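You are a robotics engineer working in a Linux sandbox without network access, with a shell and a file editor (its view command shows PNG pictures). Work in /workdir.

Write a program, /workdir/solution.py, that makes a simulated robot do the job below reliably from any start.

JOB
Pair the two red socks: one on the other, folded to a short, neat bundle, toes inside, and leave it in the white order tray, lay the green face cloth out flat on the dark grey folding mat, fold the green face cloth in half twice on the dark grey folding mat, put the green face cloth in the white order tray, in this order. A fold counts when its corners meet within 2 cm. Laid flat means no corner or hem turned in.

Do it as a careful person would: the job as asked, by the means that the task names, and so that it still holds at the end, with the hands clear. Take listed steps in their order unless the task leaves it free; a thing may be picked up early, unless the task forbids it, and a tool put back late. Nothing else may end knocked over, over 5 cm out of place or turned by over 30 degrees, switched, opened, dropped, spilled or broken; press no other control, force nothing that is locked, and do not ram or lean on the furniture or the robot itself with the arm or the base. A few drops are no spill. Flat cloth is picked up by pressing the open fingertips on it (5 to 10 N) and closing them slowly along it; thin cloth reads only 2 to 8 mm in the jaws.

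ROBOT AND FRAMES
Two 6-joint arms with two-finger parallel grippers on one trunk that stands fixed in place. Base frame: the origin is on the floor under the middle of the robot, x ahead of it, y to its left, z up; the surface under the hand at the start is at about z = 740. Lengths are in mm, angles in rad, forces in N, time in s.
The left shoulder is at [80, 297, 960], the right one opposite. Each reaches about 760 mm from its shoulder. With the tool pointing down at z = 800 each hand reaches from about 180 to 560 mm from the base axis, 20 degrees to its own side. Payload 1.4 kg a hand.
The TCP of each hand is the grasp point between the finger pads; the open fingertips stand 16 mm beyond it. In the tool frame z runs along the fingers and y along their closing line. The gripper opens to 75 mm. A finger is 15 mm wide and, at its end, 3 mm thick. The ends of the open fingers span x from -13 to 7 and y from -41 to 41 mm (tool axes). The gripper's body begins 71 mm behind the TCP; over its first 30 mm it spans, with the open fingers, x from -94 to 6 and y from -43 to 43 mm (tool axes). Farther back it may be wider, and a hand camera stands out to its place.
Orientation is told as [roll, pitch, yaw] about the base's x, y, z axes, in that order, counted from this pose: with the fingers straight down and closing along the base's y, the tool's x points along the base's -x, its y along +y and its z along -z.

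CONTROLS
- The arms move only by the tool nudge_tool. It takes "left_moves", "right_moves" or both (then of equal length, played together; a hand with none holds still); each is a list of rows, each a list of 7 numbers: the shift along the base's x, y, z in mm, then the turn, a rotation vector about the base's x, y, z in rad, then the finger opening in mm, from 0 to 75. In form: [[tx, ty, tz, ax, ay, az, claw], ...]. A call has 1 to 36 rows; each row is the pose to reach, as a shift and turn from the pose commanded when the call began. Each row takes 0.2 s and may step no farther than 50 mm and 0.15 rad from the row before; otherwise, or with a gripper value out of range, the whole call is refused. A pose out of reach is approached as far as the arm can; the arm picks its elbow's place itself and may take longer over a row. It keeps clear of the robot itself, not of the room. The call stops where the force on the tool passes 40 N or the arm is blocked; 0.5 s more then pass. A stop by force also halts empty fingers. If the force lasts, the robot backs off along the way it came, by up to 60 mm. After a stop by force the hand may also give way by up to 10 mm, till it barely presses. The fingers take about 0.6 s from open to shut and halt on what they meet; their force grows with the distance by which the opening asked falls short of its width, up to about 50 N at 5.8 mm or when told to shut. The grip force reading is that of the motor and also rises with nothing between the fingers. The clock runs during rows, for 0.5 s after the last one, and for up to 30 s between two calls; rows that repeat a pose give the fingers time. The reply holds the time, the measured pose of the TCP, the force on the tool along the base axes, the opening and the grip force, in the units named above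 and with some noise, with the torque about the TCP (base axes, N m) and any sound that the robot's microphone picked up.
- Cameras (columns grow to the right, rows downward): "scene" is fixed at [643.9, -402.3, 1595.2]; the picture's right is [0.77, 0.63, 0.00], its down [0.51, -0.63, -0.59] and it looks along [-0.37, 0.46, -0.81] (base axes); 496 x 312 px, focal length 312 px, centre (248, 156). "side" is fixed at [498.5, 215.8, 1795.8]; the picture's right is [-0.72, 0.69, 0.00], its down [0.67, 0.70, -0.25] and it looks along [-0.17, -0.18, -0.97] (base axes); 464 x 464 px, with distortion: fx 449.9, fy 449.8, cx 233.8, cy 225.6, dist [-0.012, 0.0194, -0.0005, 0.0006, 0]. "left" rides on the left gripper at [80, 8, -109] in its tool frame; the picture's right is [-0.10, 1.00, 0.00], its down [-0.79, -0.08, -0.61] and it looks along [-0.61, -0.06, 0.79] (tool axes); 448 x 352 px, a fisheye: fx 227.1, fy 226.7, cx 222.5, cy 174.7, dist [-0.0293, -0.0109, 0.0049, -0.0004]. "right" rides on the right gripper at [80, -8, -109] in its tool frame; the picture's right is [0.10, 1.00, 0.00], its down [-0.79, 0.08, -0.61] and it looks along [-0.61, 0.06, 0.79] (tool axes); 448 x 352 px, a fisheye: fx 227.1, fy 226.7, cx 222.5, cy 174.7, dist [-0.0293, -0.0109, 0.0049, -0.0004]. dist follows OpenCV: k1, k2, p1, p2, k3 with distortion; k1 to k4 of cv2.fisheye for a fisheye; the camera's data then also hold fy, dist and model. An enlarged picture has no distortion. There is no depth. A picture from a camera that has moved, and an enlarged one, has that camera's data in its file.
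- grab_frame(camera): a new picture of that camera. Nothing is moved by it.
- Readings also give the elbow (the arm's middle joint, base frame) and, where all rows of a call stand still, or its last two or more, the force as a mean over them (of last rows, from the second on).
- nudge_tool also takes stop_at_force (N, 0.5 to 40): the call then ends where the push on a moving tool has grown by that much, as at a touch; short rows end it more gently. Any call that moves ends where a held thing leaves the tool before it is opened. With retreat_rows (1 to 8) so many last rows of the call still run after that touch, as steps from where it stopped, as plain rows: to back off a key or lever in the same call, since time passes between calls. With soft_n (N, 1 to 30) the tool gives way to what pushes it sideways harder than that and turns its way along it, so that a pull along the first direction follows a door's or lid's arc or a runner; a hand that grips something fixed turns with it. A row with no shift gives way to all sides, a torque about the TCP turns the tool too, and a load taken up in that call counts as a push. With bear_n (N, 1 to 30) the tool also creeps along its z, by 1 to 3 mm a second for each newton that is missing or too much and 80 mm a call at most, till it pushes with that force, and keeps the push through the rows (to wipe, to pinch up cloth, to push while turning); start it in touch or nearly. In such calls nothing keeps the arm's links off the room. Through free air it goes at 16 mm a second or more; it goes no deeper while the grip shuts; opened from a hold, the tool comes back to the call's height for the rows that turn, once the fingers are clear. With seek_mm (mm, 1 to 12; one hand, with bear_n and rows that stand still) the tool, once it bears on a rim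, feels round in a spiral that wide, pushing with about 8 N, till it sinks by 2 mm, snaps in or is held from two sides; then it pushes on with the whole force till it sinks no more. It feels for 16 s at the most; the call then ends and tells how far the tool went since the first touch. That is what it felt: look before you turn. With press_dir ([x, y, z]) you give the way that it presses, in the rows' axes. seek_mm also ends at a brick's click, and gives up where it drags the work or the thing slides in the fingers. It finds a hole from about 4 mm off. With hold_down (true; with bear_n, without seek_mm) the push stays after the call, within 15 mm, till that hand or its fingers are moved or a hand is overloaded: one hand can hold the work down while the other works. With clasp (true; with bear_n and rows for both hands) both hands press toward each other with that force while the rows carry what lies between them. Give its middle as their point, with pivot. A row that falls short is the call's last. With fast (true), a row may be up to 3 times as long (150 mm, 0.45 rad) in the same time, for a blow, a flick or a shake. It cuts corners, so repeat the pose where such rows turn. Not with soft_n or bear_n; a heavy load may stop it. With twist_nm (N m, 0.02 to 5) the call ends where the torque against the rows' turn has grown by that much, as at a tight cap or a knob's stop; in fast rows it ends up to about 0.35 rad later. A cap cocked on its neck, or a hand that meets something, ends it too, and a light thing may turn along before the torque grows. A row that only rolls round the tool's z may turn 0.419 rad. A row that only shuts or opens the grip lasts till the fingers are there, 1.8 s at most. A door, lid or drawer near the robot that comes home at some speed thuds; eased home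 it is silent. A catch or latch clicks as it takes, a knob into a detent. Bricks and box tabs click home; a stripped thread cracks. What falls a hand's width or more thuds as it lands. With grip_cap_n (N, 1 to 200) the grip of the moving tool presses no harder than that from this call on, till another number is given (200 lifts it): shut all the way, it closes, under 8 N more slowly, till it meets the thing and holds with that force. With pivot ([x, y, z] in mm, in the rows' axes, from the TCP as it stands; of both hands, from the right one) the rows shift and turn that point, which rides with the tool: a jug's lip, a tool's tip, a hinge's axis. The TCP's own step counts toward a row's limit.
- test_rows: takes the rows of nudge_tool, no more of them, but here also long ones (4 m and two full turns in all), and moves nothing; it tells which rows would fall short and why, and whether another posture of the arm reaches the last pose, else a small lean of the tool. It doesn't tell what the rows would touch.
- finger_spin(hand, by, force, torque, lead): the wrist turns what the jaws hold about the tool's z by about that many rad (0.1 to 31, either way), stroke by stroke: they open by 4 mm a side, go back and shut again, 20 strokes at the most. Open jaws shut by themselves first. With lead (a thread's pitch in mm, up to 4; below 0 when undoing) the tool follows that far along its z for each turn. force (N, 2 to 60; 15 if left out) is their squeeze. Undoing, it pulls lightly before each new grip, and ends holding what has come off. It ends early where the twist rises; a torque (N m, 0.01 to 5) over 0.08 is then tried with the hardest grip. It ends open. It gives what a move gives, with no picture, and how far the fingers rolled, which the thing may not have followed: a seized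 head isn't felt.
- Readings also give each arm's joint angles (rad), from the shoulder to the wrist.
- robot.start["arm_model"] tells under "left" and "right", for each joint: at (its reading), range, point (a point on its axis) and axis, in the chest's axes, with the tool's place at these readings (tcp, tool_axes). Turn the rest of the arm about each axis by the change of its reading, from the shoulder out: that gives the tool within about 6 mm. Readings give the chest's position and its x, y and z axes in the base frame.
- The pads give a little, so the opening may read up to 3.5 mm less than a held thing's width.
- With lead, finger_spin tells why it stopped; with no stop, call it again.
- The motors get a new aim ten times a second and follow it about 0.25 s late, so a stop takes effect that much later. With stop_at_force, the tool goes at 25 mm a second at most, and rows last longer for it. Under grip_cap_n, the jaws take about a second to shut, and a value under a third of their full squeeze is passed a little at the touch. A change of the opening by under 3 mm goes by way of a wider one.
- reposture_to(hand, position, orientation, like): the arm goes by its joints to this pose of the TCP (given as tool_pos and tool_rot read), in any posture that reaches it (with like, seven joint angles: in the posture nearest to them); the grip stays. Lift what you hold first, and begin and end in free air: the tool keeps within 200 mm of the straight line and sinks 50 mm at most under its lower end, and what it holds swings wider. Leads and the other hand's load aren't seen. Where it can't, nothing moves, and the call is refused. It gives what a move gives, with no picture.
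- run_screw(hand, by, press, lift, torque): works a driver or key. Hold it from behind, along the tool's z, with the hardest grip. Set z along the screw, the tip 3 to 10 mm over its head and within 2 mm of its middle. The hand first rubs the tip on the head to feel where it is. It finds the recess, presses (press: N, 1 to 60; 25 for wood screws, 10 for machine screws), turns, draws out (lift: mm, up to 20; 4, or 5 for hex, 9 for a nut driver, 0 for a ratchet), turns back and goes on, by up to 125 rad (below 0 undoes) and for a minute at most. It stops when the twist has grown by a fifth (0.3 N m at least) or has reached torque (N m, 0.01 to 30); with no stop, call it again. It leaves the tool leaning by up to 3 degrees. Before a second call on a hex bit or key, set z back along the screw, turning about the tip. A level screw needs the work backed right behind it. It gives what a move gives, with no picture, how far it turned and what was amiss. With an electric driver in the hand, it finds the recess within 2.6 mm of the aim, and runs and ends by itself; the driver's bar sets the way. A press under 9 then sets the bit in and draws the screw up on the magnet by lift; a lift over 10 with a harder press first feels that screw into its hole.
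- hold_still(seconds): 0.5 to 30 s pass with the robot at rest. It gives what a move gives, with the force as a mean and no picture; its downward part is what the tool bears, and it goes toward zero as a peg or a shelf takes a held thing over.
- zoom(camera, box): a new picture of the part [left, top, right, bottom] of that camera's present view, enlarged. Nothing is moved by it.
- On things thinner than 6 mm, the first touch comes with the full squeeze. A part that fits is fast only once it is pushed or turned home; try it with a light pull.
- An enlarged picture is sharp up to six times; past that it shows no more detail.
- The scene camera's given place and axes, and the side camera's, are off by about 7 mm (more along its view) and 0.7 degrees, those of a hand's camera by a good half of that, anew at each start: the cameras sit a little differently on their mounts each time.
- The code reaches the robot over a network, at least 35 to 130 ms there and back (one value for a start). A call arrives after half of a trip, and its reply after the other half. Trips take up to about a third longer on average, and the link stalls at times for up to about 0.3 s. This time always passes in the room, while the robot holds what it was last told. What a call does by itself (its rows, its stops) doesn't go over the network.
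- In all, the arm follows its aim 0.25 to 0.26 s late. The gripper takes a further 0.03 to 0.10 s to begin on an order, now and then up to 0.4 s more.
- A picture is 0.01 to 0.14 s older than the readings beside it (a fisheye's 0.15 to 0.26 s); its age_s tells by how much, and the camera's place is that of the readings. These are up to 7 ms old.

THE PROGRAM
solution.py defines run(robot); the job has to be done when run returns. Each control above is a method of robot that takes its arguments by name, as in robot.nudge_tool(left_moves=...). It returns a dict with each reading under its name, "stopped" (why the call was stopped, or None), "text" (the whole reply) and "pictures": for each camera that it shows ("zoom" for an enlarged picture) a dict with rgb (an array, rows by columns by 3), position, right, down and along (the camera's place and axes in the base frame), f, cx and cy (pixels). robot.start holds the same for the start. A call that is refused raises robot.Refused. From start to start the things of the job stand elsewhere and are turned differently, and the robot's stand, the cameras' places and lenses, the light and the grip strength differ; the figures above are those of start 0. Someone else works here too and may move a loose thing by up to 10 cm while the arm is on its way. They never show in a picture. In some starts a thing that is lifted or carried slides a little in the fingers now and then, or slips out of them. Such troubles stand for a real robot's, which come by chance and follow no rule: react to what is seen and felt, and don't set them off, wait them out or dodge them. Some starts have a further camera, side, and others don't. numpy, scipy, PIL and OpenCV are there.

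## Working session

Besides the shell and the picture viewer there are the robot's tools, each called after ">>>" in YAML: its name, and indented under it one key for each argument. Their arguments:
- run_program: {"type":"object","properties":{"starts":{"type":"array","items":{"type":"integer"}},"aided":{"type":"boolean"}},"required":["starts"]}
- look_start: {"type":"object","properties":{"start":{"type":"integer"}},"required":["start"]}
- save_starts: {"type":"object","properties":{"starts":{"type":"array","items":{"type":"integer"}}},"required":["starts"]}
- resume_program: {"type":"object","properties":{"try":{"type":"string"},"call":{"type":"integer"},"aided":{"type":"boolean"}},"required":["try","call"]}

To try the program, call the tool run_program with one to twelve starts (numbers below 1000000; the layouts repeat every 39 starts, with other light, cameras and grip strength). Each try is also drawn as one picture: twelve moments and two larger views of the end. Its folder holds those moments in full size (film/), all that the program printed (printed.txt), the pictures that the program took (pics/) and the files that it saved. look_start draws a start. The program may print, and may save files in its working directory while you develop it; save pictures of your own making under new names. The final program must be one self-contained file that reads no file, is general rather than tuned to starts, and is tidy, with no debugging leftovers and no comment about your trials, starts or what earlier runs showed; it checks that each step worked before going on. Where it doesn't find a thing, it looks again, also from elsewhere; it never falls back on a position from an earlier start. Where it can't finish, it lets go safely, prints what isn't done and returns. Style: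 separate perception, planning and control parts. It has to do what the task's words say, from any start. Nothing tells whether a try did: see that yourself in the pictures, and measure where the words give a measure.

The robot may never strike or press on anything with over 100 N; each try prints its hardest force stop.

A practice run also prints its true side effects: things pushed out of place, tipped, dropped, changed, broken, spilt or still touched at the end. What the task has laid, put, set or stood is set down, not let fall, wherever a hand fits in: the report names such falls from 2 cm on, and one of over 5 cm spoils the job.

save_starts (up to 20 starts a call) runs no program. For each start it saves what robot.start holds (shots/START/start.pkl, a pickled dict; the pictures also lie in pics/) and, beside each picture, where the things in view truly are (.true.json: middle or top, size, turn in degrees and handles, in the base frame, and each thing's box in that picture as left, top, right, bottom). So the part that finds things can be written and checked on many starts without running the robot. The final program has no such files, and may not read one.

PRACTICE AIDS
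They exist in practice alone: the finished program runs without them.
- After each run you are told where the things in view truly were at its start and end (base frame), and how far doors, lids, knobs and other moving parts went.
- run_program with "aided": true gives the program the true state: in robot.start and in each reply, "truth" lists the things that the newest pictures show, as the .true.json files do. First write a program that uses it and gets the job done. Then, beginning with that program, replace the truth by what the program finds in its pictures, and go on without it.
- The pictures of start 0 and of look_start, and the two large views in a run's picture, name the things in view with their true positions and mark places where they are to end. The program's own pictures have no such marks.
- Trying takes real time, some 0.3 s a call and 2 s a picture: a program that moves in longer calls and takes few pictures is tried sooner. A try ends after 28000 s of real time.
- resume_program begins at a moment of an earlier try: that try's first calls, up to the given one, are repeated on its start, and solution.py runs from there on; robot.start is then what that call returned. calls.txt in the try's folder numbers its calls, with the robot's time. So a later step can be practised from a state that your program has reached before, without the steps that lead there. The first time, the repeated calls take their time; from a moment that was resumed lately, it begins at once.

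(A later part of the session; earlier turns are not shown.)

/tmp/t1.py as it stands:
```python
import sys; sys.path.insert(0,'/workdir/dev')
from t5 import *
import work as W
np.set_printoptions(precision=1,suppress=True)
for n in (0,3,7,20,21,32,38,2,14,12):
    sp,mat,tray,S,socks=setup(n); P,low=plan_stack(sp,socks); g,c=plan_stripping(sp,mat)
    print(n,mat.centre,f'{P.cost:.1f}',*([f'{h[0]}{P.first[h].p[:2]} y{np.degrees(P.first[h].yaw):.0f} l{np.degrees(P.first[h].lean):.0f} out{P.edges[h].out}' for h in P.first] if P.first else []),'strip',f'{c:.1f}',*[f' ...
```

```bash
cd /workdir; cat src/p6_job.py
```

```text
# ======================================================================================
# Control: manoeuvres with fabric
# ======================================================================================

HANGING = 1060.0        # height of the fingertips at which the cloth or a sock hangs free

# The way of the folded cloth over the tray's rim: how far short of their goal and how high the fingertips pass.
OVER_THE_RIM = ((213, 92), (139, 97), (86, 82), (39, 57), (0, 26))


class Handling:
    """Carries out plans. Each manoeuvre begins and ends with parked hands, or raises a Setback."""

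    def __init__(self, body, eyes):
        self.body, self.eyes = body, eyes

    def _take_edges(self, sight, plan, staying=0.0, inward=6.0):
        """The inner finger stays on the fabric while the outer one scoops the edge up against it.

        The edges are lifted a little, and inward, and put back unless all their layers have come along.
        Returns how far from their planned points on the fabric the fingers hold it. They slide along the edge
        a little as they close; staying is the share of that by which the fabric does not follow them.
        """
        body, span = self.body, plan.style.depth + plan.style.margin
        outs = {hand: unit(tip_pose(grip).R[:2, 1]) for hand, grip in plan.first.items()}
        outs = {hand: out * np.sign(out @ plan.edges[hand].out) for hand, out in outs.items()}
        grips = {hand: grip._replace(p=grip.p + level(outs[hand]) * span / 2) for hand, grip in plan.first.items()}
        body.hover(grips, span)
        grips = self.eyes.recheck(sight, grips)
        body.touch(grips)
        touched = {hand: body.arms[hand].tip.p for hand in outs}
        body.pinch({hand: -out * (span / 2 + plan.style.lead) for hand, out in outs.items()})
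        taken = {hand: body.arms[hand].tip.p for hand in outs}
        if body.hold(outs, plan.style.thick):
            body.move({hand: [Way(taken[hand] - inward * level(out) + 28 * UP)] for hand, out in outs.items()}, 100, rest=1)
        if not body.hold(outs, plan.style.thick):
            body.move({hand: [Way(taken[hand] + 8 * level(out) + 12 * UP)] for hand, out in outs.items()}, 100, rest=1)
            self._release(plan._replace(goals=plan.edges))
            raise Setback("the fabric is not in the fingers")
        slid = {hand: left_of(out) * ((taken[hand] - touched[hand])[:2] @ left_of(out)) for hand, out in outs.items()}
        return {hand: (touched[hand] - grip.p)[:2] + staying * slid[hand] for hand, grip in grips.items()}

    def _release(self, plan):
        """Opens with the lower finger still and draws the fingers out along themselves."""
        body, ways = self.body, {}
        for hand, goal in plan.goals.items():
            aim, out = body.arms[hand].aim, level(goal.out)
            p = aim.p + 3 * UP - 15 * aim.R[:, 1] * np.sign(aim.R[:, 1] @ out) * min(1, 2 * plan.style.back)
            ways[hand] = [Way(p, gap=30), Way(p + 10 * out - 15 * aim.R[:, 2]), Way(p + 10 * out - 50 * aim.R[:, 2])]
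        body.move(ways, speed=[80, 150, 150])
        body.park(list(ways))

    def _leave_edges(self, plan, targets, tries=3):
        self.body.close_in(targets, tries)
        self._release(plan)

    def _arches(self, sight, plan, staying=0.0):
        """Takes the edges. Returns where to leave them, as far off as they were taken, and the arches that lead there."""
        targets, arches = {}, {}
        for hand, miss in self._take_edges(sight, plan, staying, 16).items():
            out, onward = plan.edges[hand].out, plan.goals[hand].out
            first, last = plan.first[hand], plan.last[hand]
            targets[hand] = last.p + level((miss @ out) * onward - (miss @ left_of(out)) * left_of(onward))
            first = first._replace(p=first.p + level(miss))
            top = length(targets[hand] - first.p) / 2 - plan.style.sag
            arches[hand] = [Way(*pose) for pose in arch(first, last._replace(p=targets[hand] + 8 * UP), top)[1:]]
        return targets, arches

    def fold_socks(self, sight, plan):
        targets, arches = self._arches(sight, plan)
        self.body.move(arches, speed=[120] + [150] * 4 + [120] * 2, rest=1)
        self._leave_edges(plan, targets)

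    def fold_cloth(self, sight, plan):
        """Folds true: short of the goal each hand looks where the lower layer now lies."""
        targets, arches = self._arches(sight, plan, 0.75)
        self.body.move({hand: ways[:-2] for hand, ways in arches.items()}, speed=[120] + [150] * 3 + [120], rest=2)
        shifts = {hand: self.eyes.aim(sight, hand, plan.last[hand].p, goal.out) for hand, goal in plan.goals.items()}
        self.body.move({hand: [Way(way.p + shifts[hand], way.R) for way in ways[-2:]] for hand, ways in arches.items()},
                       speed=110, rest=1)
        self._leave_edges(plan, {hand: target + shifts[hand] for hand, target in targets.items()})

    def drag(self, sight, plan):
        """Draws the fabric along the bench by one point of its edge."""
        (hand, first), (last,) = *plan.first.items(), plan.last.values()
        way = unit(last.p - first.p)
        self._take_edges(sight, plan)
        self.body.move({hand: [Way(first.p + 30 * way + 50 * UP), Way(last.p - 30 * way + 30 * UP, tip_pose(last).R),
                               Way(last.p + 4 * UP)]}, speed=[200, 200, 120], rest=1)
        self._leave_edges(plan, {hand: last.p}, 1)

    def stack(self, sight, plan, bulge):
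        """Lays a sock on the other. Its heel hangs down, so it touches first and trails toward the bulge."""
        body, hang = self.body, ((sight.points - np.mean([grip.p[:2] for grip in plan.first.values()], 0)) @ bulge).max()
        misses = self._take_edges(sight, plan)
        targets = {hand: plan.last[hand].p + level(misses[hand]) for hand in HANDS}
        body.move({hand: [Way(plan.first[hand].p + level(bulge) * 0.4 * hang + UP * (hang + 25))]
                   + [Way(targets[hand] + level(bulge) * aside * hang + UP * (up * hang + 6), tip_pose(plan.last[hand]).R)
                      for aside, up in ((0.9, 1.05), (0.8, 0.65), (0.3, 0.2), (0, 0))] for hand in HANDS},
                  speed=[150, 150, 100, 100, 100], rest=1)
        self._leave_edges(plan, targets)

    def lay_out(self, sight, plan):
        """Hangs the cloth up by two corners, pulls the hem between them straight and lays it down toward the robot."""
        body = self.body
        self._take_edges(sight, plan)
        middle, ahead = (plan.last["left"].p + plan.last["right"].p) / 2, -level(plan.goals["left"].out)

        def half_span():
            return length(body.arms["left"].tip.p - body.arms["right"].tip.p) / 2

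        def point(hand, forward, z):
            aside = SIDE[hand] * half - max(0, half - 128)      # a long hem gives way from the tray
            return at_height(middle + forward * ahead + aside * np.cross(UP, ahead), z)

        half = min(half_span(), 120) - 6
        raised = {hand: tip_pose(grip._replace(tilt=tilted(-ahead[:2], 0.6))).R for hand, grip in plan.last.items()}
        body.move({hand: [Way(plan.first[hand].p + 60 * UP), Way(point(hand, 250, HANGING), raised[hand])] for hand in HANDS})
        while half < 200:
            half += 12
            body.move({hand: [Way(point(hand, 250, HANGING))] for hand in HANDS}, speed=80, rest=1)
            if half - half_span() > 9:
                half = half_span() + 3
                break
        if not body.hold(HANDS):
            raise Setback("the cloth has slipped from the fingers")
        body.move({hand: [Way(point(hand, 380, HANGING - 20))] for hand in HANDS}, speed=150, rest=3)
        targets = {hand: point(hand, 0, plan.style.height) for hand in HANDS}
        body.move({hand: [Way(point(hand, 70, 775), tip_pose(plan.last[hand]).R), Way(targets[hand] + 4 * UP)] for hand in HANDS},
                  speed=[170, 100], rest=1)
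        self._leave_edges(plan, targets)

    def draw_in(self, sight, plan):
        """Draws the folded cloth over the rim into the tray. Its open end trails all the way and cannot curl under."""
        (hand, first), (last,) = *plan.first.items(), plan.last.values()
        onward = level(plan.goals[hand].out)
        points = [at_height(last.p - short * onward, MAT_Z + height) for short, height in OVER_THE_RIM
                  if short <= max(0, (last.p - first.p) @ onward - 20)]
        self._take_edges(sight, plan)
        self.body.move({hand: [Way(points[0], tip_pose(last).R)]}, speed=110, rest=1)
        shift = self.eyes.tray_shift()
        self.body.move({hand: [Way(point + shift) for point in points]}, speed=110, rest=1)
        self._leave_edges(plan, {hand: last.p + shift})

    def _hang_up(self, sight, plan, hang):
        """Lifts a thing by one edge till it hangs, and brings it over the place where its far end is to lie."""
        (hand, first), (last,) = *plan.first.items(), plan.last.values()
        inward, ahead = level(sight.centre - first.p[:2]), -level(plan.goals[hand].out)
        over = MAT_Z + TRAY_HEIGHT + hang + 35
        self._take_edges(sight, plan)
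        try:
            self.body.move({hand: [Way(first.p + inward + 0.8 * hang * UP), Way(at_height(first.p + 1.6 * inward, over)),
                                   Way(at_height(last.p + hang * ahead, over), tip_pose(last).R)]}, speed=130, rest=1)
        except OutOfReach:
            if self.body.arms[hand].tip.p[2] < over - 70:
                raise

    def _lay_down(self, plan, hang, shift=0.0):
        """Lowers a hanging thing on its far end and lays it down from there."""
        (hand, last), = plan.last.items()
        target, ahead = last.p + shift, -level(plan.goals[hand].out)
        points = [target + hang * (on * ahead + up * UP) + 8 * UP for on, up in ((1, 0.9), (0.25, 0.17), (0, 0))]
        points.insert(0, at_height(points[0], self.body.arms[hand].aim.p[2]))
        self.body.move({hand: [Way(point) for point in points]}, speed=110, rest=1)
        self._leave_edges(plan, {hand: target})

    def spread(self, sight, plan):
        """Hangs a sock or the cloth up by one point, so that it falls open, and lays it down at full length."""
        self._hang_up(sight, plan, SOCK_LENGTH - 40)
        self.body.wait(2.0)
        self._lay_down(plan, SOCK_LENGTH - 40)

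    def stow(self, sight, plan):
        """Carries the bundle, hanging by one side, to the tray, which may have been moved meanwhile."""
        (hand, first), = plan.first.items()
        hang = ((first.p[:2] - sight.points) @ plan.edges[hand].out).max()
        self._hang_up(sight, plan, hang)
        self._lay_down(plan, hang, self.eyes.tray_shift())

    def strip(self, hand, grips):
        """Lowers what is caught on a fingertip onto the mat, holds it down with the other hand and draws the finger out."""
        body, (other,) = self.body, grips.keys() - {hand}
        own, holding = tip_pose(grips[hand]), {other: grips[other]}
        body.move({hand: [Way(at_height(body.arms[hand].aim.p, HANGING + 60)),
                          Way(at_height(grips[other].p, HANGING + 20), own.R),
                          Way(at_height(grips[other].p, MAT_Z + 130)), Way(own.p + 25 * UP)]}, speed=160, rest=1)
        body.hover(holding, 25)
        body.touch(holding, 14)
        body.shift({hand: -130 * own.R[:, 2]}, speed=100, rest=1)
        body.press(0, holding)
        body.park([hand])
        body.park([other])


# ======================================================================================
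# The job
# ======================================================================================

class Job:
    """Each step looks at the bench, says whether its work is done and, if not, makes one move toward it."""

    def __init__(self, robot):
        self.body = Body(robot)
        self.space = self.body.space
        self.eyes = Eyes(self.body)
        self.handling = Handling(self.body, self.eyes)
        self.chance = Chance()
        self.setbacks = 0           # moves in a row that went wrong; after a few, the work on that thing begins anew
        self.sock_folds = None      # once the socks are paired, the number of folds made in them
        self.cuffward = None        # and the way from their toes to their cuffs
        self.held_side = None       # the side by which the bundle was last brought to the tray
        self.set_down = False       # and whether it was set down there, rather than lost on the way
        self.socks_stowed = False
        self.survey = None          # the tray as it stood when the cloth's place was chosen, that place and its cost
        self.lenience = 0.5         # how much more awkward than there the folds may be where the cloth has come to lie
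        self.lead = np.zeros(3)     # the shift and turn by which it is laid off that place, so as to come to lie on it
        self.folds = None           # once the cloth has lain flat, the number of folds seen in it
        self.cloth_stowed = False

    @property
    def mat(self):
        return self.body.calibration.mat

    def do(self):
        self.keep_at(self.prepare, 3)
        self.keep_at(self.sock_step, 36)
        self.eyes.mat()
        self.keep_at(self.cloth_step, 48)
        self.socks_stowed = all(map(self.in_tray, self.eyes.find(red_mask, "the socks", MAT_Z + 13)))
        if not self.socks_stowed:
            self.keep_at(self.sock_step, 12)

    def undone(self):
        steps = {"pair the socks, fold them and leave them in the tray": self.socks_stowed,
                 "lay the face cloth out flat": self.folds is not None,
                 "fold the face cloth in half twice": self.folds == 2,
                 "put the face cloth in the tray": self.cloth_stowed}
        return [step for step, done in steps.items() if not done]

    def keep_at(self, step, moves):
        for _ in range(moves):
            try:
                if self.hands_free() and step():
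                    return
                self.setbacks = 0
            except Setback as setback:
                self.setbacks += 1
                if isinstance(setback, Blocked):
                    self.space.caution = min(self.space.caution + 5, 18)
                self.body.let_go()
        raise Unfinished(f"a step did not work in {moves} moves")

    def hands_free(self):
        """Whether nothing hangs on the parked hands; what does is stripped off, and is then in no known state."""
        caught = [hand for hand in HANDS if self.body.calibration and self.eyes.snagged(hand)]
        if caught:
            self.folds = self.sock_folds = None
            self.handling.strip(caught[0], plan_stripping(self.space, self.mat)[0])
        return not caught

    def prepare(self):
        self.body.park()
        self.eyes.calibrate()
        return True

    def feasible(self, plan):
        return np.isfinite(plan.cost) and self.setbacks < 4

    def carry_out(self, manoeuvre, sight, plan):
        if np.isinf(plan.cost):
            raise Setback("there is no way to reach it")
        manoeuvre(sight, plan)
        self.chance.let_go = [goal.p for goal in plan.goals.values()]

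    def in_tray(self, sight):
        return np.percentile(self.space.tray.margin(sight.points), 1) > -4

    def sock_step(self):
        self.eyes.tray()
        sights = self.eyes.find(red_mask, "the socks", MAT_Z + 6 + 3.5 * (self.sock_folds or 0))
        self.chance.note(sights[-1])
        together = len(sights) == 1 and self.sock_folds is not None
        if together:
            sight = sights[0] = self.eyes.from_above(sights[0])
            if self.sock_folds > 0 and is_bundle(sight):
                if self.stow_socks(sight):
                    return self.socks_stowed
            elif self.fold_socks(sight, read_sock(sight, self.cuffward)):
                return False
        self.sock_folds, self.cuffward = 0 if together else None, None
        socks = [read_sock(sight) for sight in sights]
        if len(socks) == 2 and all(map(is_flat_sock, sights, socks)):
            plan, lower = plan_stack(self.space, socks)
            if self.feasible(plan):
                self.sock_folds, self.cuffward = 0, unit(lower.cuff - lower.toe)
                return self.handling.stack(sights[socks[0] is lower], plan, lower.bulge)
        return self.sort_socks(sights, socks)

    def fold_socks(self, sight, pair):
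        """Makes the next fold, of the toes first and then of the cuffs. Says whether the pair lay fit for one."""
        if is_pair(sight, pair, 0):
            self.sock_folds, plan, far = 0, plan_toe_fold(self.space, pair), pair.cuff
        elif self.cuffward is not None and self.sock_folds < 2 and is_pair(sight, pair, 1):
            self.sock_folds, plan, far = 1, plan_cuff_fold(self.space, pair), pair.at(0.45 * pair.size)[0]
        else:
            return False
        if not self.feasible(plan):
            return False
        self.cuffward, self.set_down = unit(far - pair.toe), False
        self.handling.fold_socks(sight, plan)
        self.sock_folds += 1
        return True

    def stow_socks(self, bundle):
        """Lays the bundle in the tray, unless it has been set down there. Says whether either is so."""
        brought = self.held_side is not None and self.space.tray.margin(bundle.centre) > 0
        self.sock_folds, plan = 2, plan_bundle(self.space, bundle, self.held_side if brought else -self.cuffward)
        self.socks_stowed = self.in_tray(bundle) and (self.set_down or not self.feasible(plan))
        if self.socks_stowed or not self.feasible(plan):
            return self.socks_stowed
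        (_, self.held_side, _), = plan.goals.values()
        self.handling.stow(bundle, plan)
        self.set_down = True
        return True

    def sort_socks(self, sights, socks):
        """Lays out anew the sock that lies worst."""
        def neatness(k):
            lie = (socks[k].cuff[1] - socks[k].toe[1]) / 600
            return is_flat_sock(sights[k], socks[k]) * (2 + socks[k].face / 2) + lie + self.chance.doubt(0.1)

        k = min(range(len(socks)), key=neatness)
        others = np.concatenate([sight.points[::20] for sight in sights if len(sights) == 1 or sight is not sights[k]])
        plan = plan_spread(self.space, sights[k], socks[k], others, self.mat, self.chance)
        return self.carry_out(self.handling.spread, sights[k], plan)

    def cloth_step(self):
        tray = self.eyes.tray()
        if self.survey is None or length(tray.centre - self.survey[0].centre) > 12:
            self.survey = (tray, *cloth_place(self.space, self.mat))
        _, place, ease = self.survey
        sight = self.eyes.find(green_mask, "the face cloth", MAT_Z + 2 + 2.5 * (self.folds or 0))[0]
        self.chance.note(sight)
        if self.folds is not None or sight.area > 0.85 * CLOTH_SIDE ** 2:
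            sight = self.eyes.from_above(sight)
        corners = four_corners(sight.outline)
        on_mat = self.mat.margin(corners).min() > min(0, self.mat.margin(place.corners).min()) - 7
        if is_folded(sight, corners, 0):
            self.chance.let_go = []
            plan = plan_folds(self.space, corners) if on_mat else NO_PLAN
            if self.feasible(plan) and plan.cost < ease + self.lenience:
                self.folds = 0
                return self.handling.fold_cloth(sight, plan)
            miss = np.r_[corners.mean(0) - place.centre, heading(corners[1] - corners[0]) - place.yaw]
            self.lead = np.clip(self.lead - 0.6 * miss * (length(miss[:2]) < 25), [-8, -12, -0.06], [8, 12, 0.06])
            self.lenience += 0.4 * on_mat
        elif self.folds in (0, 1) and is_folded(sight, corners, 1):
            self.folds, plan = 1, plan_second_fold(self.space, corners)
            if self.feasible(plan):
                return self.handling.fold_cloth(sight, plan)
        elif self.folds in (1, 2) and is_folded(sight, corners, 2, 5 * (self.folds == 2)):
            self.folds, self.cloth_stowed, plan = 2, self.in_tray(sight), plan_packet(self.space, corners)
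            if self.cloth_stowed or self.feasible(plan):
                return self.cloth_stowed or self.handling.draw_in(sight, plan)
        doubled, self.folds = self.folds is not None and sight.area < 0.62 * CLOTH_SIDE ** 2, None
        plan = plan_unfold(self.space, corners, place) if doubled else NO_PLAN
        if np.isfinite(plan.cost):
            return self.carry_out(self.handling.spread, sight, plan)
        return self.open_out(sight, Rect(*(place[:3] + self.lead), *place[3:]))

    def open_out(self, sight, place):
        """Makes one move toward a cloth that lies flat on its place."""
        in_tray = self.space.tray.margin(sight.points).max() > 0
        if not in_tray and length(sight.centre - place.centre) > 170:
            return self.carry_out(self.handling.drag, sight, plan_drag(self.space, sight, place, self.chance))
        if not in_tray and sight.area > (0.35 + self.chance.doubt(0.04)) * CLOTH_SIDE ** 2:
            plan = plan_lift(self.space, sight, place, self.chance)
            if self.feasible(plan):
                return self.carry_out(self.handling.lay_out, sight, plan)
        return self.carry_out(self.handling.spread, sight, plan_shake_out(self.space, sight, place, self.chance))


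def run(robot):
    job = Job(robot)
    try:
        job.do()
    except (Unfinished, robot.Refused) as reason:
        job.body.let_go()
        print(f"Stopped: {reason}. Not done: {'; '.join(job.undone())}.")
    else:
        print("Done: the socks and the face cloth are folded and in the tray.")
```

```bash
cd /workdir; cat src/p3_eyes.py; cat dev/trace_job.py; cat dev/dry.py
```

```text
# ======================================================================================
# Perception: looking for things
# ======================================================================================

LOOKOUTS = (("left", (270, 60, 1030)), ("right", (270, -220, 1030)), ("left", (270, 340, 1030)))


def box_points(low, high, height=0.0):
    return np.array(list(product((low[0], high[0]), (low[1], high[1]), (MAT_Z, MAT_Z + height))))


class Eyes:
    """Finds things on the bench: with the fixed cameras and, failing that, with a raised hand's camera."""

    def __init__(self, body):
        self.body = body
        self.doubted = False

    def _views(self):
        for camera in self.body.fixed:
            yield camera, self.body.picture(camera)
        for hand, place in LOOKOUTS:
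            with suppress(Setback):
                self.body.move({hand: [Way(place, tool_axes(0.0, 0.25))]}, rest=4)
            view = self.body.picture(hand)
            self.body.park([hand])
            yield hand, view

    def calibrate(self):
        """Finds the mat and measures the cameras' and the hands' errors against it."""
        body, shots = self.body, []
        mat = next(filter(None, (find_mat(view) for _, view in self._views())), None)
        if mat is None:
            raise Unfinished("the folding mat was not found")
        for camera in body.fixed:
            view = body.raw_close_up(camera, box_points(mat.corners.min(0) - 30, mat.corners.max(0) + 30))
            shots.append(Shot(camera, view))
        for ahead, aside, z, yaw, lean in ((-70, 150, 930, -0.3, 0.2), (-70, 160, 825, -0.8, 0.0),
                                           (-40, 130, 825, 0.5, 0.1), (90, 140, 830, -0.3, 0.5)):
            ways = {}
            for hand, arm in body.arms.items():
                reach = mat.centre + [ahead, aside * SIDE[hand]] - arm.chain.base[:2]
                place = arm.chain.base[:2] + unit(reach) * min(length(reach), 460 + 200 * lean)
                ways[hand] = [Way(at_height(place, z), tool_axes(yaw * SIDE[hand], lean))]
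            with suppress(Setback):
                body.move(ways, rest=4)
            for hand, arm in body.arms.items():
                view = body.raw_picture(hand)
                tips = find_fingertips(view, arm.read, arm.opening)
                shots.append(Shot(hand, view, arm.read, arm.jacobian, tips, arm.opening))
        calibration = Calibration(body.plain, body.space.chains, mat)
        calibration.fit(shots)
        body.use(calibration)
        body.park()

    def mat(self):
        """Looks for the mat again, in case it has been moved; it lies bare."""
        seen = find_mat(self.body.picture(self.body.fixed[0]))
        if seen and length(seen.centre - self.body.calibration.mat.centre) > 20:
            self.body.calibration.mat = seen

    def tray(self):
        """Finds the tray; the hands are empty."""
        for _, view in self._views():
            tray = find_tray(view, self.body.space.tray)
            if tray:
                self.body.space.tray = tray
                return tray
        raise Unfinished("the order tray was not found")

    def tray_shift(self):
        """How far the tray has been moved since it was last seen; the hands may be at work."""
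        last = self.body.space.tray
        tray = find_tray(self.body.picture(self.body.fixed[0]), last)
        if tray is None or length(tray.centre - last.centre) < 12:
            return np.zeros(3)
        self.body.space.tray = tray
        return level(tray.centre - last.centre)

    def find(self, colour, name, z):
        """The Sights of the things of a colour, largest first, mapped at the height z."""
        coarse = Grid(BENCH.low, BENCH.xy[-1, -1], 3.0)
        for camera, view in self._views():
            found = parts(colour(coarse.warp(view, z)), 400)
            if found:
                points = coarse.xy[np.any(found, 0)]
                low, high = points.min(0) - 25, points.max(0) + 25
                if camera not in HANDS:
                    view = self.body.close_up(camera, box_points(low, high, 15))
                grid = Grid(low, high, 1.0)
                top = grid.warp(view, z)
                found = parts(opened(colour(top), 3), 3000)
                if found:
                    return [Sight(grid, top, mask, z, colour) for mask in found]
        raise Unfinished(f"{name} could not be found")

    def from_above(self, sight):
        """The same thing as a hand's camera shows it from above, where nothing hides or distorts its outline."""
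        body, (hand, pose) = self.body, self.body.space.lookout(sight.outline)
        grid = Grid(sight.outline.min(0) - 30, sight.outline.max(0) + 30, 1.0)
        body.move({hand: [Way(at_height(pose.p, max(pose.p[2], 920)), pose.R), Way(*pose)]}, speed=240, rest=3)
        wide = body.picture(hand)
        close = body.close_up(hand, at_height(sight.outline + 22 * unit(sight.outline - sight.centre), MAT_Z), wide)
        body.park([hand])
        top = grid.warp(squared_up(close, wide, body.calibration.mat), sight.z)
        found = parts(opened(sight.colour(top), 3), 0.5 * sight.area)
        if not found:
            raise Setback("the fabric is not where it was")
        return Sight(grid, top, found[0], sight.z, sight.colour)

    def _fabric_at_fingers(self, hand):
        arm, view = self.body.arms[hand], self.body.picture(hand)
        fabric = red_mask(view.rgb) | green_mask(view.rgb)
        fingers = arm.tip.p + np.outer([-0.5, 0.5], arm.opening * arm.tip.R[:, 1])
        below = fingers[:, None] + list(product((-8, 0, 8), (-8, 0, 8), range(-60, -19, 10)))
        columns, rows = np.moveaxis(view.pixels(below), -1, 0)
        return ndimage.map_coordinates(fabric, [rows, columns], order=0).mean(1).max() > 0.3

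    def snagged(self, hand):
        """Whether fabric hangs on a fingertip of the parked hand: it shows there also with the hand turned."""
        if not self._fabric_at_fingers(hand):
            return False
        R = self.body.parks[hand].R
        self.body.move({hand: [Way(R=turn(1.3 * SIDE[hand] * UP) @ R)]}, rest=6)
        found = self._fabric_at_fingers(hand)
        self.body.move({hand: [Way(R=R)]})
        return found

    def aim(self, sight, hand, point, onward):
        """How far off a hand that brings an edge that way sees the fabric around its goal, where that is plain."""
        shift, differs = drift(self.body.picture(hand), sight, point, onward)
        return level(shift) * (differs < 0.07 and length(shift) < 30)

    def recheck(self, sight, grips):
        """The grips, corrected by what each hovering hand sees. A thing that has been moved is looked for anew."""
        drifts = {hand: drift(self.body.picture(hand), sight, grip.p) for hand, grip in grips.items()}
        self.doubted = not self.doubted and any(differs > 0.12 or length(shift) > 22 for shift, differs in drifts.values())
        if self.doubted:
            raise Setback("the fabric is not where it was")
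        return {hand: grips[hand]._replace(p=grips[hand].p + level(shift) * (differs < 0.07))
                for hand, (shift, differs) in drifts.items()}
"""runs the real Job with logging and pictures"""
import os,pickle,time,traceback
import work as W
from work import *
from hook import Spy,saveimg
def D(P): return f'{P.cost:.1f}'+('' if P.first is None else ''.join(f' {h[0]}{P.first[h].p[:2]}y{np.degrees(P.first[h].yaw):.0f}l{np.degrees(P.first[h].lean):.0f}>{P.last[h].p[:2]}y{np.degrees(P.last[h].yaw):.0f}' for h in P.first))
class Trace:
    def __init__(s,robot,side=True,cached=True,resume=False):
        spy=s.spy=Spy(robot)
        if resume: spy.start=pickle.load(open(f'/workdir/shots/{spy.number if os.path.exists(f"/workdir/shots/{spy.number}") else spy.number%39}/start.pkl','rb'))
        job=s.job=Job(spy); b=s.b=spy.body=job.body; s.k=0; s.cached=cached; s.story=[]; s.last=None; s.views=[]
        if not side: b.fixed=['scene']; b.parks={h:b.space.parking(h,b.plain['scene'].position) for h in HANDS}
        if resume:
            b.use(pickle.load(open(f'/workdir/dev/cal_{spy.number}.pkl','rb'))[0]); b.wait(0.5)
            for a in b.arms.values(): a.command=a.read; a.gap=a.opening if a.opening>20 else 0
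        find=job.eyes.find
        def traced_find(colour,name,z):
            if time.time()-spy.t0>s.limit: raise Unfinished('time')
            S=find(colour,name,z); s.flush(); s.k+=1; t=''
            if colour is red_mask:
                for x in S:
                    r=Rect.around(x.outline); t+=f'[a{x.area/1000:.1f} {r.long:.0f}x{r.wide:.0f}'
                    try: t+=f' s{read_sock(x).size:.0f}]'
                    except Exception as e: t+=' ERR]'
            else:
                q=four_corners(S[0].outline); t=' '.join(f'{v:.0f}' for v in length(q-np.roll(q,-1,0)))+f' t{cKDTree(S[0].outline).query(q)[0].max():.0f} d{(S[0].shade()<-.08).sum()} m{job.mat.margin(q).min():.0f} y{np.degrees(wrap(heading(q[1]-q[0]),np.pi/2)):.0f}'
            spy.log(f'== LOOK {s.k} call {spy.n}',t,'at',S[0].centre,'tray',job.space.tray.centre)
            g=S[0].grid; lo,hi=g.low,g.xy[-1,-1]
            v=b.close_up('side',box_points(lo,hi,15)) if 'side' in b.plain else b.close_up('scene',box_points(lo,hi,15))
            g2=Grid(lo,hi,max(hi-lo)/400); s.last=[g2,np.ascontiguousarray(g2.warp(v,z)[...,::-1]),t,'end']
            if colour is green_mask or True: pickle.dump([(x.grid.low,x.top,np.packbits(x.mask),x.z) for x in S],open(f'look{s.k:02d}.pkl','wb'))
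            return S
        job.eyes.find=traced_find
        fa=job.eyes.from_above
        def traced_fa(sight):
            cu=b.close_up; pic=b.picture; got={}
            b.close_up=lambda *a:got.setdefault('zoom',cu(*a)); b.picture=lambda *a:got.setdefault('plain',pic(*a))
            try: x=fa(sight)
            finally: del b.close_up,b.picture
            if sight.colour is green_mask:
                q=four_corners(x.outline); t=' '.join(f'{v:.0f}' for v in length(q-np.roll(q,-1,0)))+f' t{cKDTree(x.outline).query(q)[0].max():.0f} d{(x.shade()<-.08).sum()}'
            else:
                r=Rect.around(x.outline); t=f'a{x.area/1000:.1f} {r.long:.0f}x{r.wide:.0f}'
            spy.log('== ABOVE',t,'at',x.centre,'off',x.centre-sight.centre)
            pickle.dump(dict(zoom=got['zoom'],plain=got['plain'],mat=job.mat,tray=job.space.tray,folds=job.folds,sock_folds=job.sock_folds,cuffward=job.cuffward,z=x.z,top=x.top,low=x.grid.low,mask=np.packbits(x.mask),story=list(s.story)),open(f'above{s.k:02d}.pkl','wb'))
            g=x.grid; k=400/max(x.top.shape); g2=Grid(g.low,g.xy[-1,-1],1/k); im=cv2.resize(np.ascontiguousarray(x.top[...,::-1]),None,fx=k,fy=k,interpolation=cv2.INTER_CUBIC)
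            s.last=[g2,im,t,'end']
            if sight.colour is green_mask and job.folds==2 and x.area<0.4*278**2 and s.inspects: s.inspect(x)
            return x
        job.eyes.from_above=traced_fa
        le=job.handling._leave_edges; park=b.park
        def traced_le(plan,targets,*a):
            def p2(hands=HANDS):
                if s.releases:
                    for h in hands: b.raw_picture(h)
                    spy.log('released',spy.n)
                park(hands)
            b.park=p2
            try: le(plan,targets,*a)
            finally: del b.park
        job.handling._leave_edges=traced_le; s.releases=False
        for name in('fold_socks','fold_cloth','drag','spread','stack','stow','lay_out','draw_in'): s.wrap(name)
        drift0=W.drift
        def traced_drift(view,sight,point,*a,**k):
            r=drift0(view,sight,point,*a,**k); spy.log('aim' if a else 'drift',r[0],f'{r[1]:.3f}')
            if a:
                g=Grid(point[:2]-100,point[:2]+100,0.8); im=np.ascontiguousarray(g.warp(view,sight.z)[...,::-1]); known=(view.pixels(at_height(g.xy,sight.z))[...,1]<150)&((g.xy-point[:2])@a[0]>-10); im[~known]=im[~known]*0.6
                for p in sight.outline[::4]+r[0]: cv2.circle(im,tuple(g.cells(p).round().astype(int).tolist()),0,(0,0,255),-1)
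                cv2.putText(im,f'{r[0]} {r[1]:.3f}',(3,240),0,.45,(0,255,255),1); cv2.imwrite(f'a{s.k:02d}_{spy.n}.png',im)
            return r
        W.drift=traced_drift
        ts=job.eyes.tray_shift
        def traced_ts():
            d=ts(); spy.log('tray_shift',d)
            if s.snaps and job.folds is None:
                p=b.arms['left'].tip.p; v=b.close_up('scene',np.array([p+[x,y,z] for x in(-90,90) for y in(-90,90) for z in(-140,10)])); saveimg(f's{s.k:02d}x_hang',v.rgb)
            return d
        job.eyes.tray_shift=traced_ts; s.snaps=True; s.limit=5400
        ci=b.close_in
        def traced_ci(targets,*a,**k):
            before={h:b.arms[h].tip.p-t for h,t in targets.items()}; ci(targets,*a,**k)
            spy.log('close_in',*[f'{h[0]} {before[h]} > {b.arms[h].tip.p-t}' for h,t in targets.items()])
        b.close_in=traced_ci
        let=b.let_go
        def traced_let():
            import sys; e=sys.exc_info()[1]; spy.log('SETBACK',e); s.story.append('!'+str(e)[:14].replace('the fabric is ','')+str(e)[14:24]); let()
        b.let_go=traced_let
    inspects=True
    def inspect(s,x):
        job,b=s.job,s.b; tray=job.space.tray
        if tray.margin(x.centre)<0: return
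        q=four_corners(x.outline); way=unit(-tray.axes[1]-0.8*tray.axes[0]); c=q[(q@way).argmax()]; look=c-15*way; side=left_of(way)
        R=tool_axes(heading(-way),0.15); lens=at_height(look+100*way,915); tip=lens-R@CAMERA+R@TIP
        with suppress(Setback): b.move({'left':[Way(tip+70*UP,R,75),Way(tip)]},rest=3)
        box=np.array([[*(look+u*side+v*way),z] for u in(-90,90) for v in(-70,25) for z in(742,760)])
        v=b.close_up('left',box,b.picture('left')); b.park(['left'])
        u,w=np.meshgrid(np.arange(-90,90,1/2.5),np.arange(-70,25,1/2.5)); pts=at_height(look+u[...,None]*side+w[...,None]*way,750); uv=v.pixels(pts).astype(np.float32)
        im=cv2.remap(v.rgb,uv[...,0],uv[...,1],cv2.INTER_CUBIC); im[-6:,::25]=255; saveimg(f'i{s.k:02d}_tray',im); saveimg(f'xz',im)
    def wrap(s,name):
        f=getattr(s.job.handling,name)
        def g(sight,plan,*a):
            tag=name if name[:4]!='fold' else {W.TOE_FOLD.height:'toe',W.CUFF_FOLD.height:'cuff',W.FIRST_FOLD.height:'f1',W.SECOND_FOLD.height:'f2'}.get(plan.style.height,'fold')
            s.spy.log('== DO',tag,D(plan),'edges',*[f'{h[0]}{plan.edges[h].p}>{plan.goals[h].p}' for h in plan.edges]); s.story.append(tag)
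            if s.last:
                gr,im=s.last[:2]; s.last[3]=tag; I=lambda p:tuple(int(v) for v in gr.cells(p).round())
                for h in plan.first: cv2.circle(im,I(plan.first[h].p),4,(0,255,255),-1); cv2.circle(im,I(plan.last[h].p),4,(255,255,0),1)
            if tag in('f1','f2'): s.spy.log('place',s.job.survey[1].centre,s.job.survey[2],'lead',s.job.lead*[1,1,57],'tilts',[e.tilt for e in plan.edges.values()])
            return f(sight,plan,*a)
        setattr(s.job.handling,name,g)
    def flush(s):
        if s.last:
            g,im,t,tag=s.last; cv2.putText(im,t,(3,im.shape[0]-6),0,.55,(255,255,255),1); cv2.imwrite(f's{s.k:02d}_{tag}.png',im); s.last=None
    def prepare(s):
        f=f'/workdir/dev/cal_{s.spy.number}.pkl'
        if s.cached and os.path.exists(f): s.b.use(pickle.load(open(f,'rb'))[0]); s.b.park()
        else:
            s.job.prepare(); pickle.dump((s.b.calibration,None),open(f,'wb'))
    def step(s,step,moves):
        try: s.job.keep_at(step,moves); s.story.append('OK'); ok=True
        except Unfinished as e: s.story.append(f'FAIL({e})'); ok=False
        except Exception: s.spy.log(traceback.format_exc()); s.story.append('CRASH'); ok=False
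        s.flush(); return ok
    def end(s):
        s.spy.save(); t=f'{s.spy.clock:.0f}s '+' '.join(s.story); s.spy.log('STORY',t); print(t)
"""dry run of the manoeuvres on a perfect robot: reports infeasible plans and bad rows"""
import sys; sys.path.insert(0,'/workdir/dev')
from t5 import *
import types,os
class Fake:
    class Refused(Exception): pass
    def __init__(s,n):
        s.start=pickle.load(open(f'/workdir/shots/{n}/start.pkl','rb')); s.r=dict(s.start); s.bad=[]; s.tag=''; s.rows=0
    def hold_still(s,**kw): return s.r
    def nudge_tool(s,**kw):
        b=s.body; poses={h:[b.arms[h].command] for h in HANDS}
        for h in HANDS:
            c=b.arms[h].command
            for m in kw.get(h+'_moves',[]): poses[h].append(Pose(c.p+m[:3],turn(m[3:6])@c.R))
            if h+'_moves' in kw:
                P=poses[h][-1]; s.r[h+'_tool_pos']=P.p; s.r[h+'_tool_rot']=Rotation.from_matrix(P.R@tool_axes(0).T).as_euler('xyz'); s.r[h+'_finger_gap']=max(kw[h+'_moves'][-1][6],6)
        n=max(map(len,poses.values())); s.rows+=n-1; B={}
        for h in HANDS:
            L=poses[h]+poses[h][-1:]*(n-len(poses[h])); T=Pose(np.array([p.p for p in L]),np.array([p.R for p in L])); ch=b.arms[h].chain
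            _,sl,roll=ch.solve(T); B[h]=ch.balls(T)
            if h+'_moves' not in kw: continue
            k=sl.argmin()
            if sl[k]<(0.03 if 'grip_cap_n' not in kw else 0.0): s.bad.append(f'{s.tag}:{h[0]} slack{sl[k]:.2f}@{T.p[k]}')
            if np.abs(roll).max()>ch.most_roll-.01 or np.abs(np.diff(roll)).max()>.5: s.bad.append(f'{s.tag}:{h[0]} roll')
            if b.space._off_robot(B[h]).min()<-8: s.bad.append(f'{s.tag}:{h[0]} robot{b.space._off_robot(B[h]).min():.0f}')
            if 'grip_cap_n' not in kw and b.space._off_bench(B[h]).min()<2: s.bad.append(f'{s.tag}:{h[0]} bench{b.space._off_bench(B[h]).min():.0f}@{T.p[b.space._off_bench(B[h]).argmin()]}row{b.space._off_bench(B[h]).argmin()}of{n}')
            tip=T.p+T.R@TIP; m=b.space.tray.margin(tip)
            if ((m>-8)&(m<14)&(tip[:,2]<788)).any(): s.bad.append(f'{s.tag}:{h[0]} rim')
        d=(length(B['left'][:,:,None]-B['right'][:,None])-Kinematics.RADII[:,None]-Kinematics.RADII).min()
        if d<-6: s.bad.append(f'{s.tag}:arms{d:.0f}')
        s.r['stopped']=None; return s.r
def rectsight(r,z=745):
    g=Grid(r.centre-230,r.centre+230,1.); return Sight(g,np.zeros(g.xy.shape[:2]+(3,),np.uint8),r.margin(g.xy)>0,z,green_mask)
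def go(n,rng,reps=1):
    sp,mat,tray,S,socks=setup(n); F=Fake(n); job=Job(F); b=F.body=job.body; b.space.tray=tray; sp=b.space; Hd=job.handling
    job.eyes.recheck=lambda s,g:g; job.eyes.tray_shift=lambda:0.; b.park(); F.bad=[]; costs={}
    def do(tag,f,sight,plan,*a):
        F.tag=tag; costs.setdefault(tag,[]).append(round(float(plan.cost),1))
        if np.isfinite(plan.cost): f(sight,plan,*a)
    def look(sight):
        F.tag='look'; h,pose=sp.lookout(sight.outline); b.move({h:[Way(at_height(pose.p,max(pose.p[2],920)),pose.R),Way(*pose)]}); b.park([h])
    if os.environ.get('SOCKS'):
        ch=Chance(); t=[]
        pass
        for k in(0,1):
            P=plan_spread(sp,S[k],socks[k],S[1-k].points[::20],mat,ch); do('spread',Hd.spread,S[k],P); t.append(''.join(f'{h[0]}{P.last[h].p[:2]}' for h in P.last))
        for _ in range(2):
            x=rectsight(Rect(*(mat.centre+rng.normal(0,40,2)),rng.uniform(0,3),200,70)); P=plan_spread(sp,x,read_sock(x),[],mat,ch); do('any',Hd.spread,x,P)
        print(n,round(mat.x),*t,{k:max(v) for k,v in costs.items()},' '.join(dict.fromkeys(F.bad))[:300],flush=True); return
    pl=cloth_place(sp,mat)[0]; job.eyes.aim=lambda *a:np.zeros(3); ch=Chance()
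    for _ in range(reps):
        r=Rect(*(pl.centre+rng.normal(0,7,2)),rng.normal(0,.03),278,278); x=rectsight(r); q=r.corners; look(x)
        P=plan_folds(sp,q); do('f1',Hd.fold_cloth,x,P); do('relay',Hd.lay_out,x,plan_lift(sp,x,pl,ch))
        r=Rect(*(r.centre-70*r.axes[0]),r.yaw,139,284); x=rectsight(r); look(x); P=plan_second_fold(sp,r.corners); do('f2',Hd.fold_cloth,x,P)
        do('shake',Hd.spread,x,plan_shake_out(sp,x,pl,ch))
        if P.first:
            r=Rect(*(r.centre+70*next(iter(P.goals.values())).out),r.yaw,142,146); x=rectsight(r); look(x); do('pk',Hd.draw_in,x,plan_packet(sp,r.corners))
        x=rectsight(Rect(*(tray.centre-70*tray.axes[0]-50*tray.axes[1]),tray.yaw,142,146)); do('restow',Hd.draw_in,x,plan_packet(sp,four_corners(x.outline)))
        x=rectsight(Rect(*(mat.centre+[-50,-10]),1.2,115,92)); P=plan_bundle(sp,x,-direction(1.2)); do('bundle',Hd.stow,x,P); g=P.goals['left']; costs['back']=[round(float((g.p-55*g.out-tray.centre)@tray.axes[0]))]
        x=rectsight(Rect(*(tray.centre-70*tray.axes[0]),tray.yaw+.2,142,146)); look(x); do('out',Hd.spread,x,plan_shake_out(sp,x,pl,ch))
        x=rectsight(Rect(*(mat.centre+[rng.normal(0,30),-280]),rng.uniform(0,3),220,170)); do('drag',Hd.drag,x,plan_drag(sp,x,pl,ch))
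        x=rectsight(Rect(*(pl.centre+[0,-50]),rng.uniform(0,3),250,230)); do('lay',Hd.lay_out,x,plan_lift(sp,x,pl,ch))
    print(n,mat.centre,' '.join(f'{k}{max(v)}' for k,v in costs.items() if max(v)>2.5),'|',' '.join(dict.fromkeys(F.bad))[:420],flush=True)
if __name__=='__main__':
    for n in map(int,sys.argv[1].split(',')): go(n,np.random.default_rng(n))
```

```bash
cd /workdir; cat dev/t5.py | head -30; python /tmp/t1.py; sed -n '/^class Kinematics/,$p' src/p0_head.py
```

```text
import sys; sys.path.insert(0,'/workdir/dev')
from work import *
import work as W
import pickle,time,json,glob
np.set_printoptions(precision=0,suppress=True,linewidth=200)
def setup(n):
    st=pickle.load(open(f'/workdir/shots/{n}/start.pkl','rb'))
    T=json.load(open(glob.glob(f'/workdir/shots/{n}/**/*side.true.json',recursive=True)[0])); T=T if isinstance(T,list) else T['things']
    t=[t for t in T if t['name']=='white order tray' and 'top' in t][0]; tray=Rect(*t['top'][:2],wrap(np.radians(t['yaw']-90),np.pi),340,210)
    t=[t for t in T if 'mat' in t['name']][0]; c=t.get('top') or t.get('middle'); mat=Rect(*c[:2],0,390,330)
    sp=Space({h:Kinematics(st['arm_model'][h],np.array(st['chest position'])) for h in HANDS}); sp.tray=tray
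    for cam in('side','scene'):
        g=Grid(mat.centre-260,mat.centre+260,1.); top=g.warp(View(st['pictures'][cam]),749); S=[Sight(g,top,m,749,red_mask) for m in parts(opened(red_mask(top),3),3000)]
        socks=[read_sock(s) for s in S]
        if len(S)==2 and all(map(is_flat_sock,S,socks)): break
    o=np.argsort([s.heel[0] for s in socks])
    return sp,mat,tray,[S[k] for k in o],[socks[k] for k in o]
if __name__=='__main__':
  for n in map(int,sys.argv[1].split(',')):
    sp,mat,tray,S,socks=setup(n)
    print(n,mat.centre,[(s.toe,s.cuff,round(tray.margin(s.cuff))) for s in socks])
    e=sock_ends(socks[0])[0]; ch=sp.chains['right']
    for yaw in (heading(e.out)+np.pi/2,wrap(heading(e.out)-np.pi/2)):
      for tilt in (0.1,-0.1,-0.3):
        out=''
        for lean in (-0.5,-0.35,-0.2,0,0.2):
            tool=tool_at(tip_pose(Grip(at_height(e.p-5*e.out,742),wrap(yaw),lean,tilted(e.out,tilt))))
            _,sl,roll=ch.solve(tool); b=ch.balls(tool)
            out+=f' | s{sl:.2f} r{ch.most_roll-abs(roll):.2f} o{sp._off_robot(b):.0f}'
        print('  ',round(np.degrees(wrap(yaw))),tilt,out)
0 [350. 130.] 2.3 l[312.6 254.6] y-85 l0 out[-1.  0.] r[226.4  54.9] y-50 l-28 out[-0.9 -0.5] strip 0.1 y40 l8 y70 l8
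3 [350.  80.] 2.4 l[320.1 197.8] y0 l4 out[0. 1.] r[211.3 -16.8] y-20 l-28 out[-0.3 -0.9] strip 0.1 y55 l0 y110 l12
7 [350.  80.] 1.8 l[321.2 216.4] y20 l28 out[-0.  1.] r[227.8  13.3] y-50 l-28 out[-0.8 -0.6] strip 0.1 y55 l0 y110 l12
20 [350. -70.] inf strip 0.1 y-60 l8 y-45 l8
21 [350. -70.] 2.4 l[314.   49.7] y0 l4 out[-0.  1.] r[ 207.3 -170.6] y-20 l-28 out[-0.3 -1. ] strip 0.1 y-115 l12 y-50 l4
32 [350.  80.] 3.4 l[303.2 198.1] y-90 l0 out[-1.  0.] r[205.9  -8.4] y-25 l-28 out[-0.3 -1. ] strip 0.1 y35 l8 y75 l8
38 [350. 130.] 2.9 l[316.6 266.1] y-90 l0 out[-1.  0.] r[218.1  45.5] y-35 l-28 out[-0.6 -0.8] strip 0.1 y55 l0 y110 l12
2 [450. -20.] 0.6 l[578.   72.1] y0 l20 out[0. 1.] r[ 463.1 -136.4] y-55 l4 out[-0.8 -0.5] strip 0.1 y40 l8 y70 l8
14 [400. 130.] 2.7 l[355.9 264. ] y-90 l4 out[-1.  0.] r[252.5  45.5] y-50 l-20 out[-0.8 -0.5] strip 0.1 y55 l0 y110 l12
12 [500. 130.] 1.0 l[631.2 232.1] y-5 l24 out[0. 1.] r[514.8  20.3] y135 l0 out[-0.8 -0.5] strip 0.1 y55 l0 y110 l12
class Kinematics:
    """An arm: a swing, three pitch joints, a sideways wrist joint and a roll. Poses may be stacked."""

    # Balls that cover the fingers, the gripper and its camera (tool frame), then the wrist and the forearm.
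    GRIPPER = np.array([[-6, 0, -20], [-22, 30, -92], [-22, -30, -92], [-74, 32, -92], [-74, -32, -92],
                        [-44, 0, -140], [35, 0, -125], [92, 0, -122]])
    RADII = np.array([24, 28, 28, 30, 30, 32, 14, 16, 36, 38, 40, 40, 40, 40])

    def __init__(self, model, chest):
        used = [i for i, axis in enumerate(model["axis"]) if length(np.array(axis)) > 0.5]
        points = np.array(model["point"])[used] + chest
        R = Rotation.from_matrix(np.array(model["tool_axes"]).T).as_matrix()
        knuckle = points[5] + R[:, 2] * ((points[4] - points[5]) @ R[:, 2])
        self.base = at_height(points[0], points[1, 2])
        self.shoulder = length(points[1] - self.base)
        self.links = length(np.diff([*points[1:4], knuckle], axis=0))
        self.knuckle = R.T @ (knuckle - model["tcp"] - chest)
        rest = self._bends(np.array([*points[1:4], knuckle]), unit(points[1] - self.base))
        self.limits = (np.array(model["range"]) - np.array(model["at"])[:, None])[used[1:4]] + rest[:, None]
        self.most_roll = model["range"][used[5]][1]
        self.shift = np.zeros(3)        # of the true wrist from where it is read

    @staticmethod
    def _bends(joints, out):
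        links = np.diff(joints, axis=-2)
        return wrap(np.diff(np.arctan2(-links[..., 2], dot(links, out[..., None, :])), axis=-1, prepend=0))

    def _elbow_slack(self, span, out, as_read):
        """How much more the elbow may straighten. Near full stretch, true or as read, the readings are worthless."""
        error, (upper, fore, _) = dot(out, self.shift), self.links
        span = span + np.maximum(0.2 * error, -1.5 * error) + as_read * error
        return np.arccos(np.clip((span ** 2 - upper ** 2 - fore ** 2) / (2 * upper * fore), -1, 1)) - 0.2

    def solve(self, tool, as_read=False):
        """The places of shoulder, elbow, wrist and knuckle, the least angle to a pitch limit, and the roll."""
        knuckle, fingers = tool.p + tool.R @ self.knuckle, tool.R[..., 2]
        out = unit((knuckle - self.base) * [1, 1, 0])
        across = np.cross(UP, out)
        link = unit(fingers - dot(fingers, across)[..., None] * across)
        shoulder, wrist = self.base + self.shoulder * out, knuckle - self.links[2] * link
        span, way = length(wrist - shoulder)[..., None], unit(wrist - shoulder)
        along = (span ** 2 + self.links[0] ** 2 - self.links[1] ** 2) / (2 * span)
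        elbow = shoulder + along * way + np.sqrt(np.maximum(self.links[0] ** 2 - along ** 2, 0)) * np.cross(way, across)
        joints = np.stack([shoulder, elbow, wrist, knuckle], -2)
        bends = self._bends(joints, out)
        slack = np.minimum(bends - self.limits[:, 0], self.limits[:, 1] - bends).min(-1)
        slack = np.minimum(slack, self._elbow_slack(span[..., 0], out, as_read))
        back = np.cross(across, link)
        return joints, slack, np.arctan2(-dot(back, tool.R[..., 1]), dot(back, tool.R[..., 0]))

    def jacobian(self, tool):
        joints = self.solve(tool)[0]
        across = unit(np.cross(UP, joints[0] - self.base))
        axes = np.array([UP, across, across, across, unit(np.cross(across, tool.R[:, 2])), tool.R[:, 2]])
        return np.vstack([np.cross(axes, tool.p - np.array([self.base, *joints, joints[3]])).T, axes.T])

    def balls(self, tool):
        joints = self.solve(tool)[0]
        shoulder, elbow, wrist, knuckle = np.moveaxis(joints, -2, 0)
        motor = knuckle + 85 * unit(np.cross(tool.R[..., 2], np.cross(UP, shoulder - self.base)))
        arm = np.stack([motor] + [wrist + share * (elbow - wrist) for share in np.linspace(0, 1, 5)], -2)
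        return np.concatenate([tool.p[..., None, :] + self.GRIPPER @ np.swapaxes(tool.R, -1, -2), arm], -2)
```

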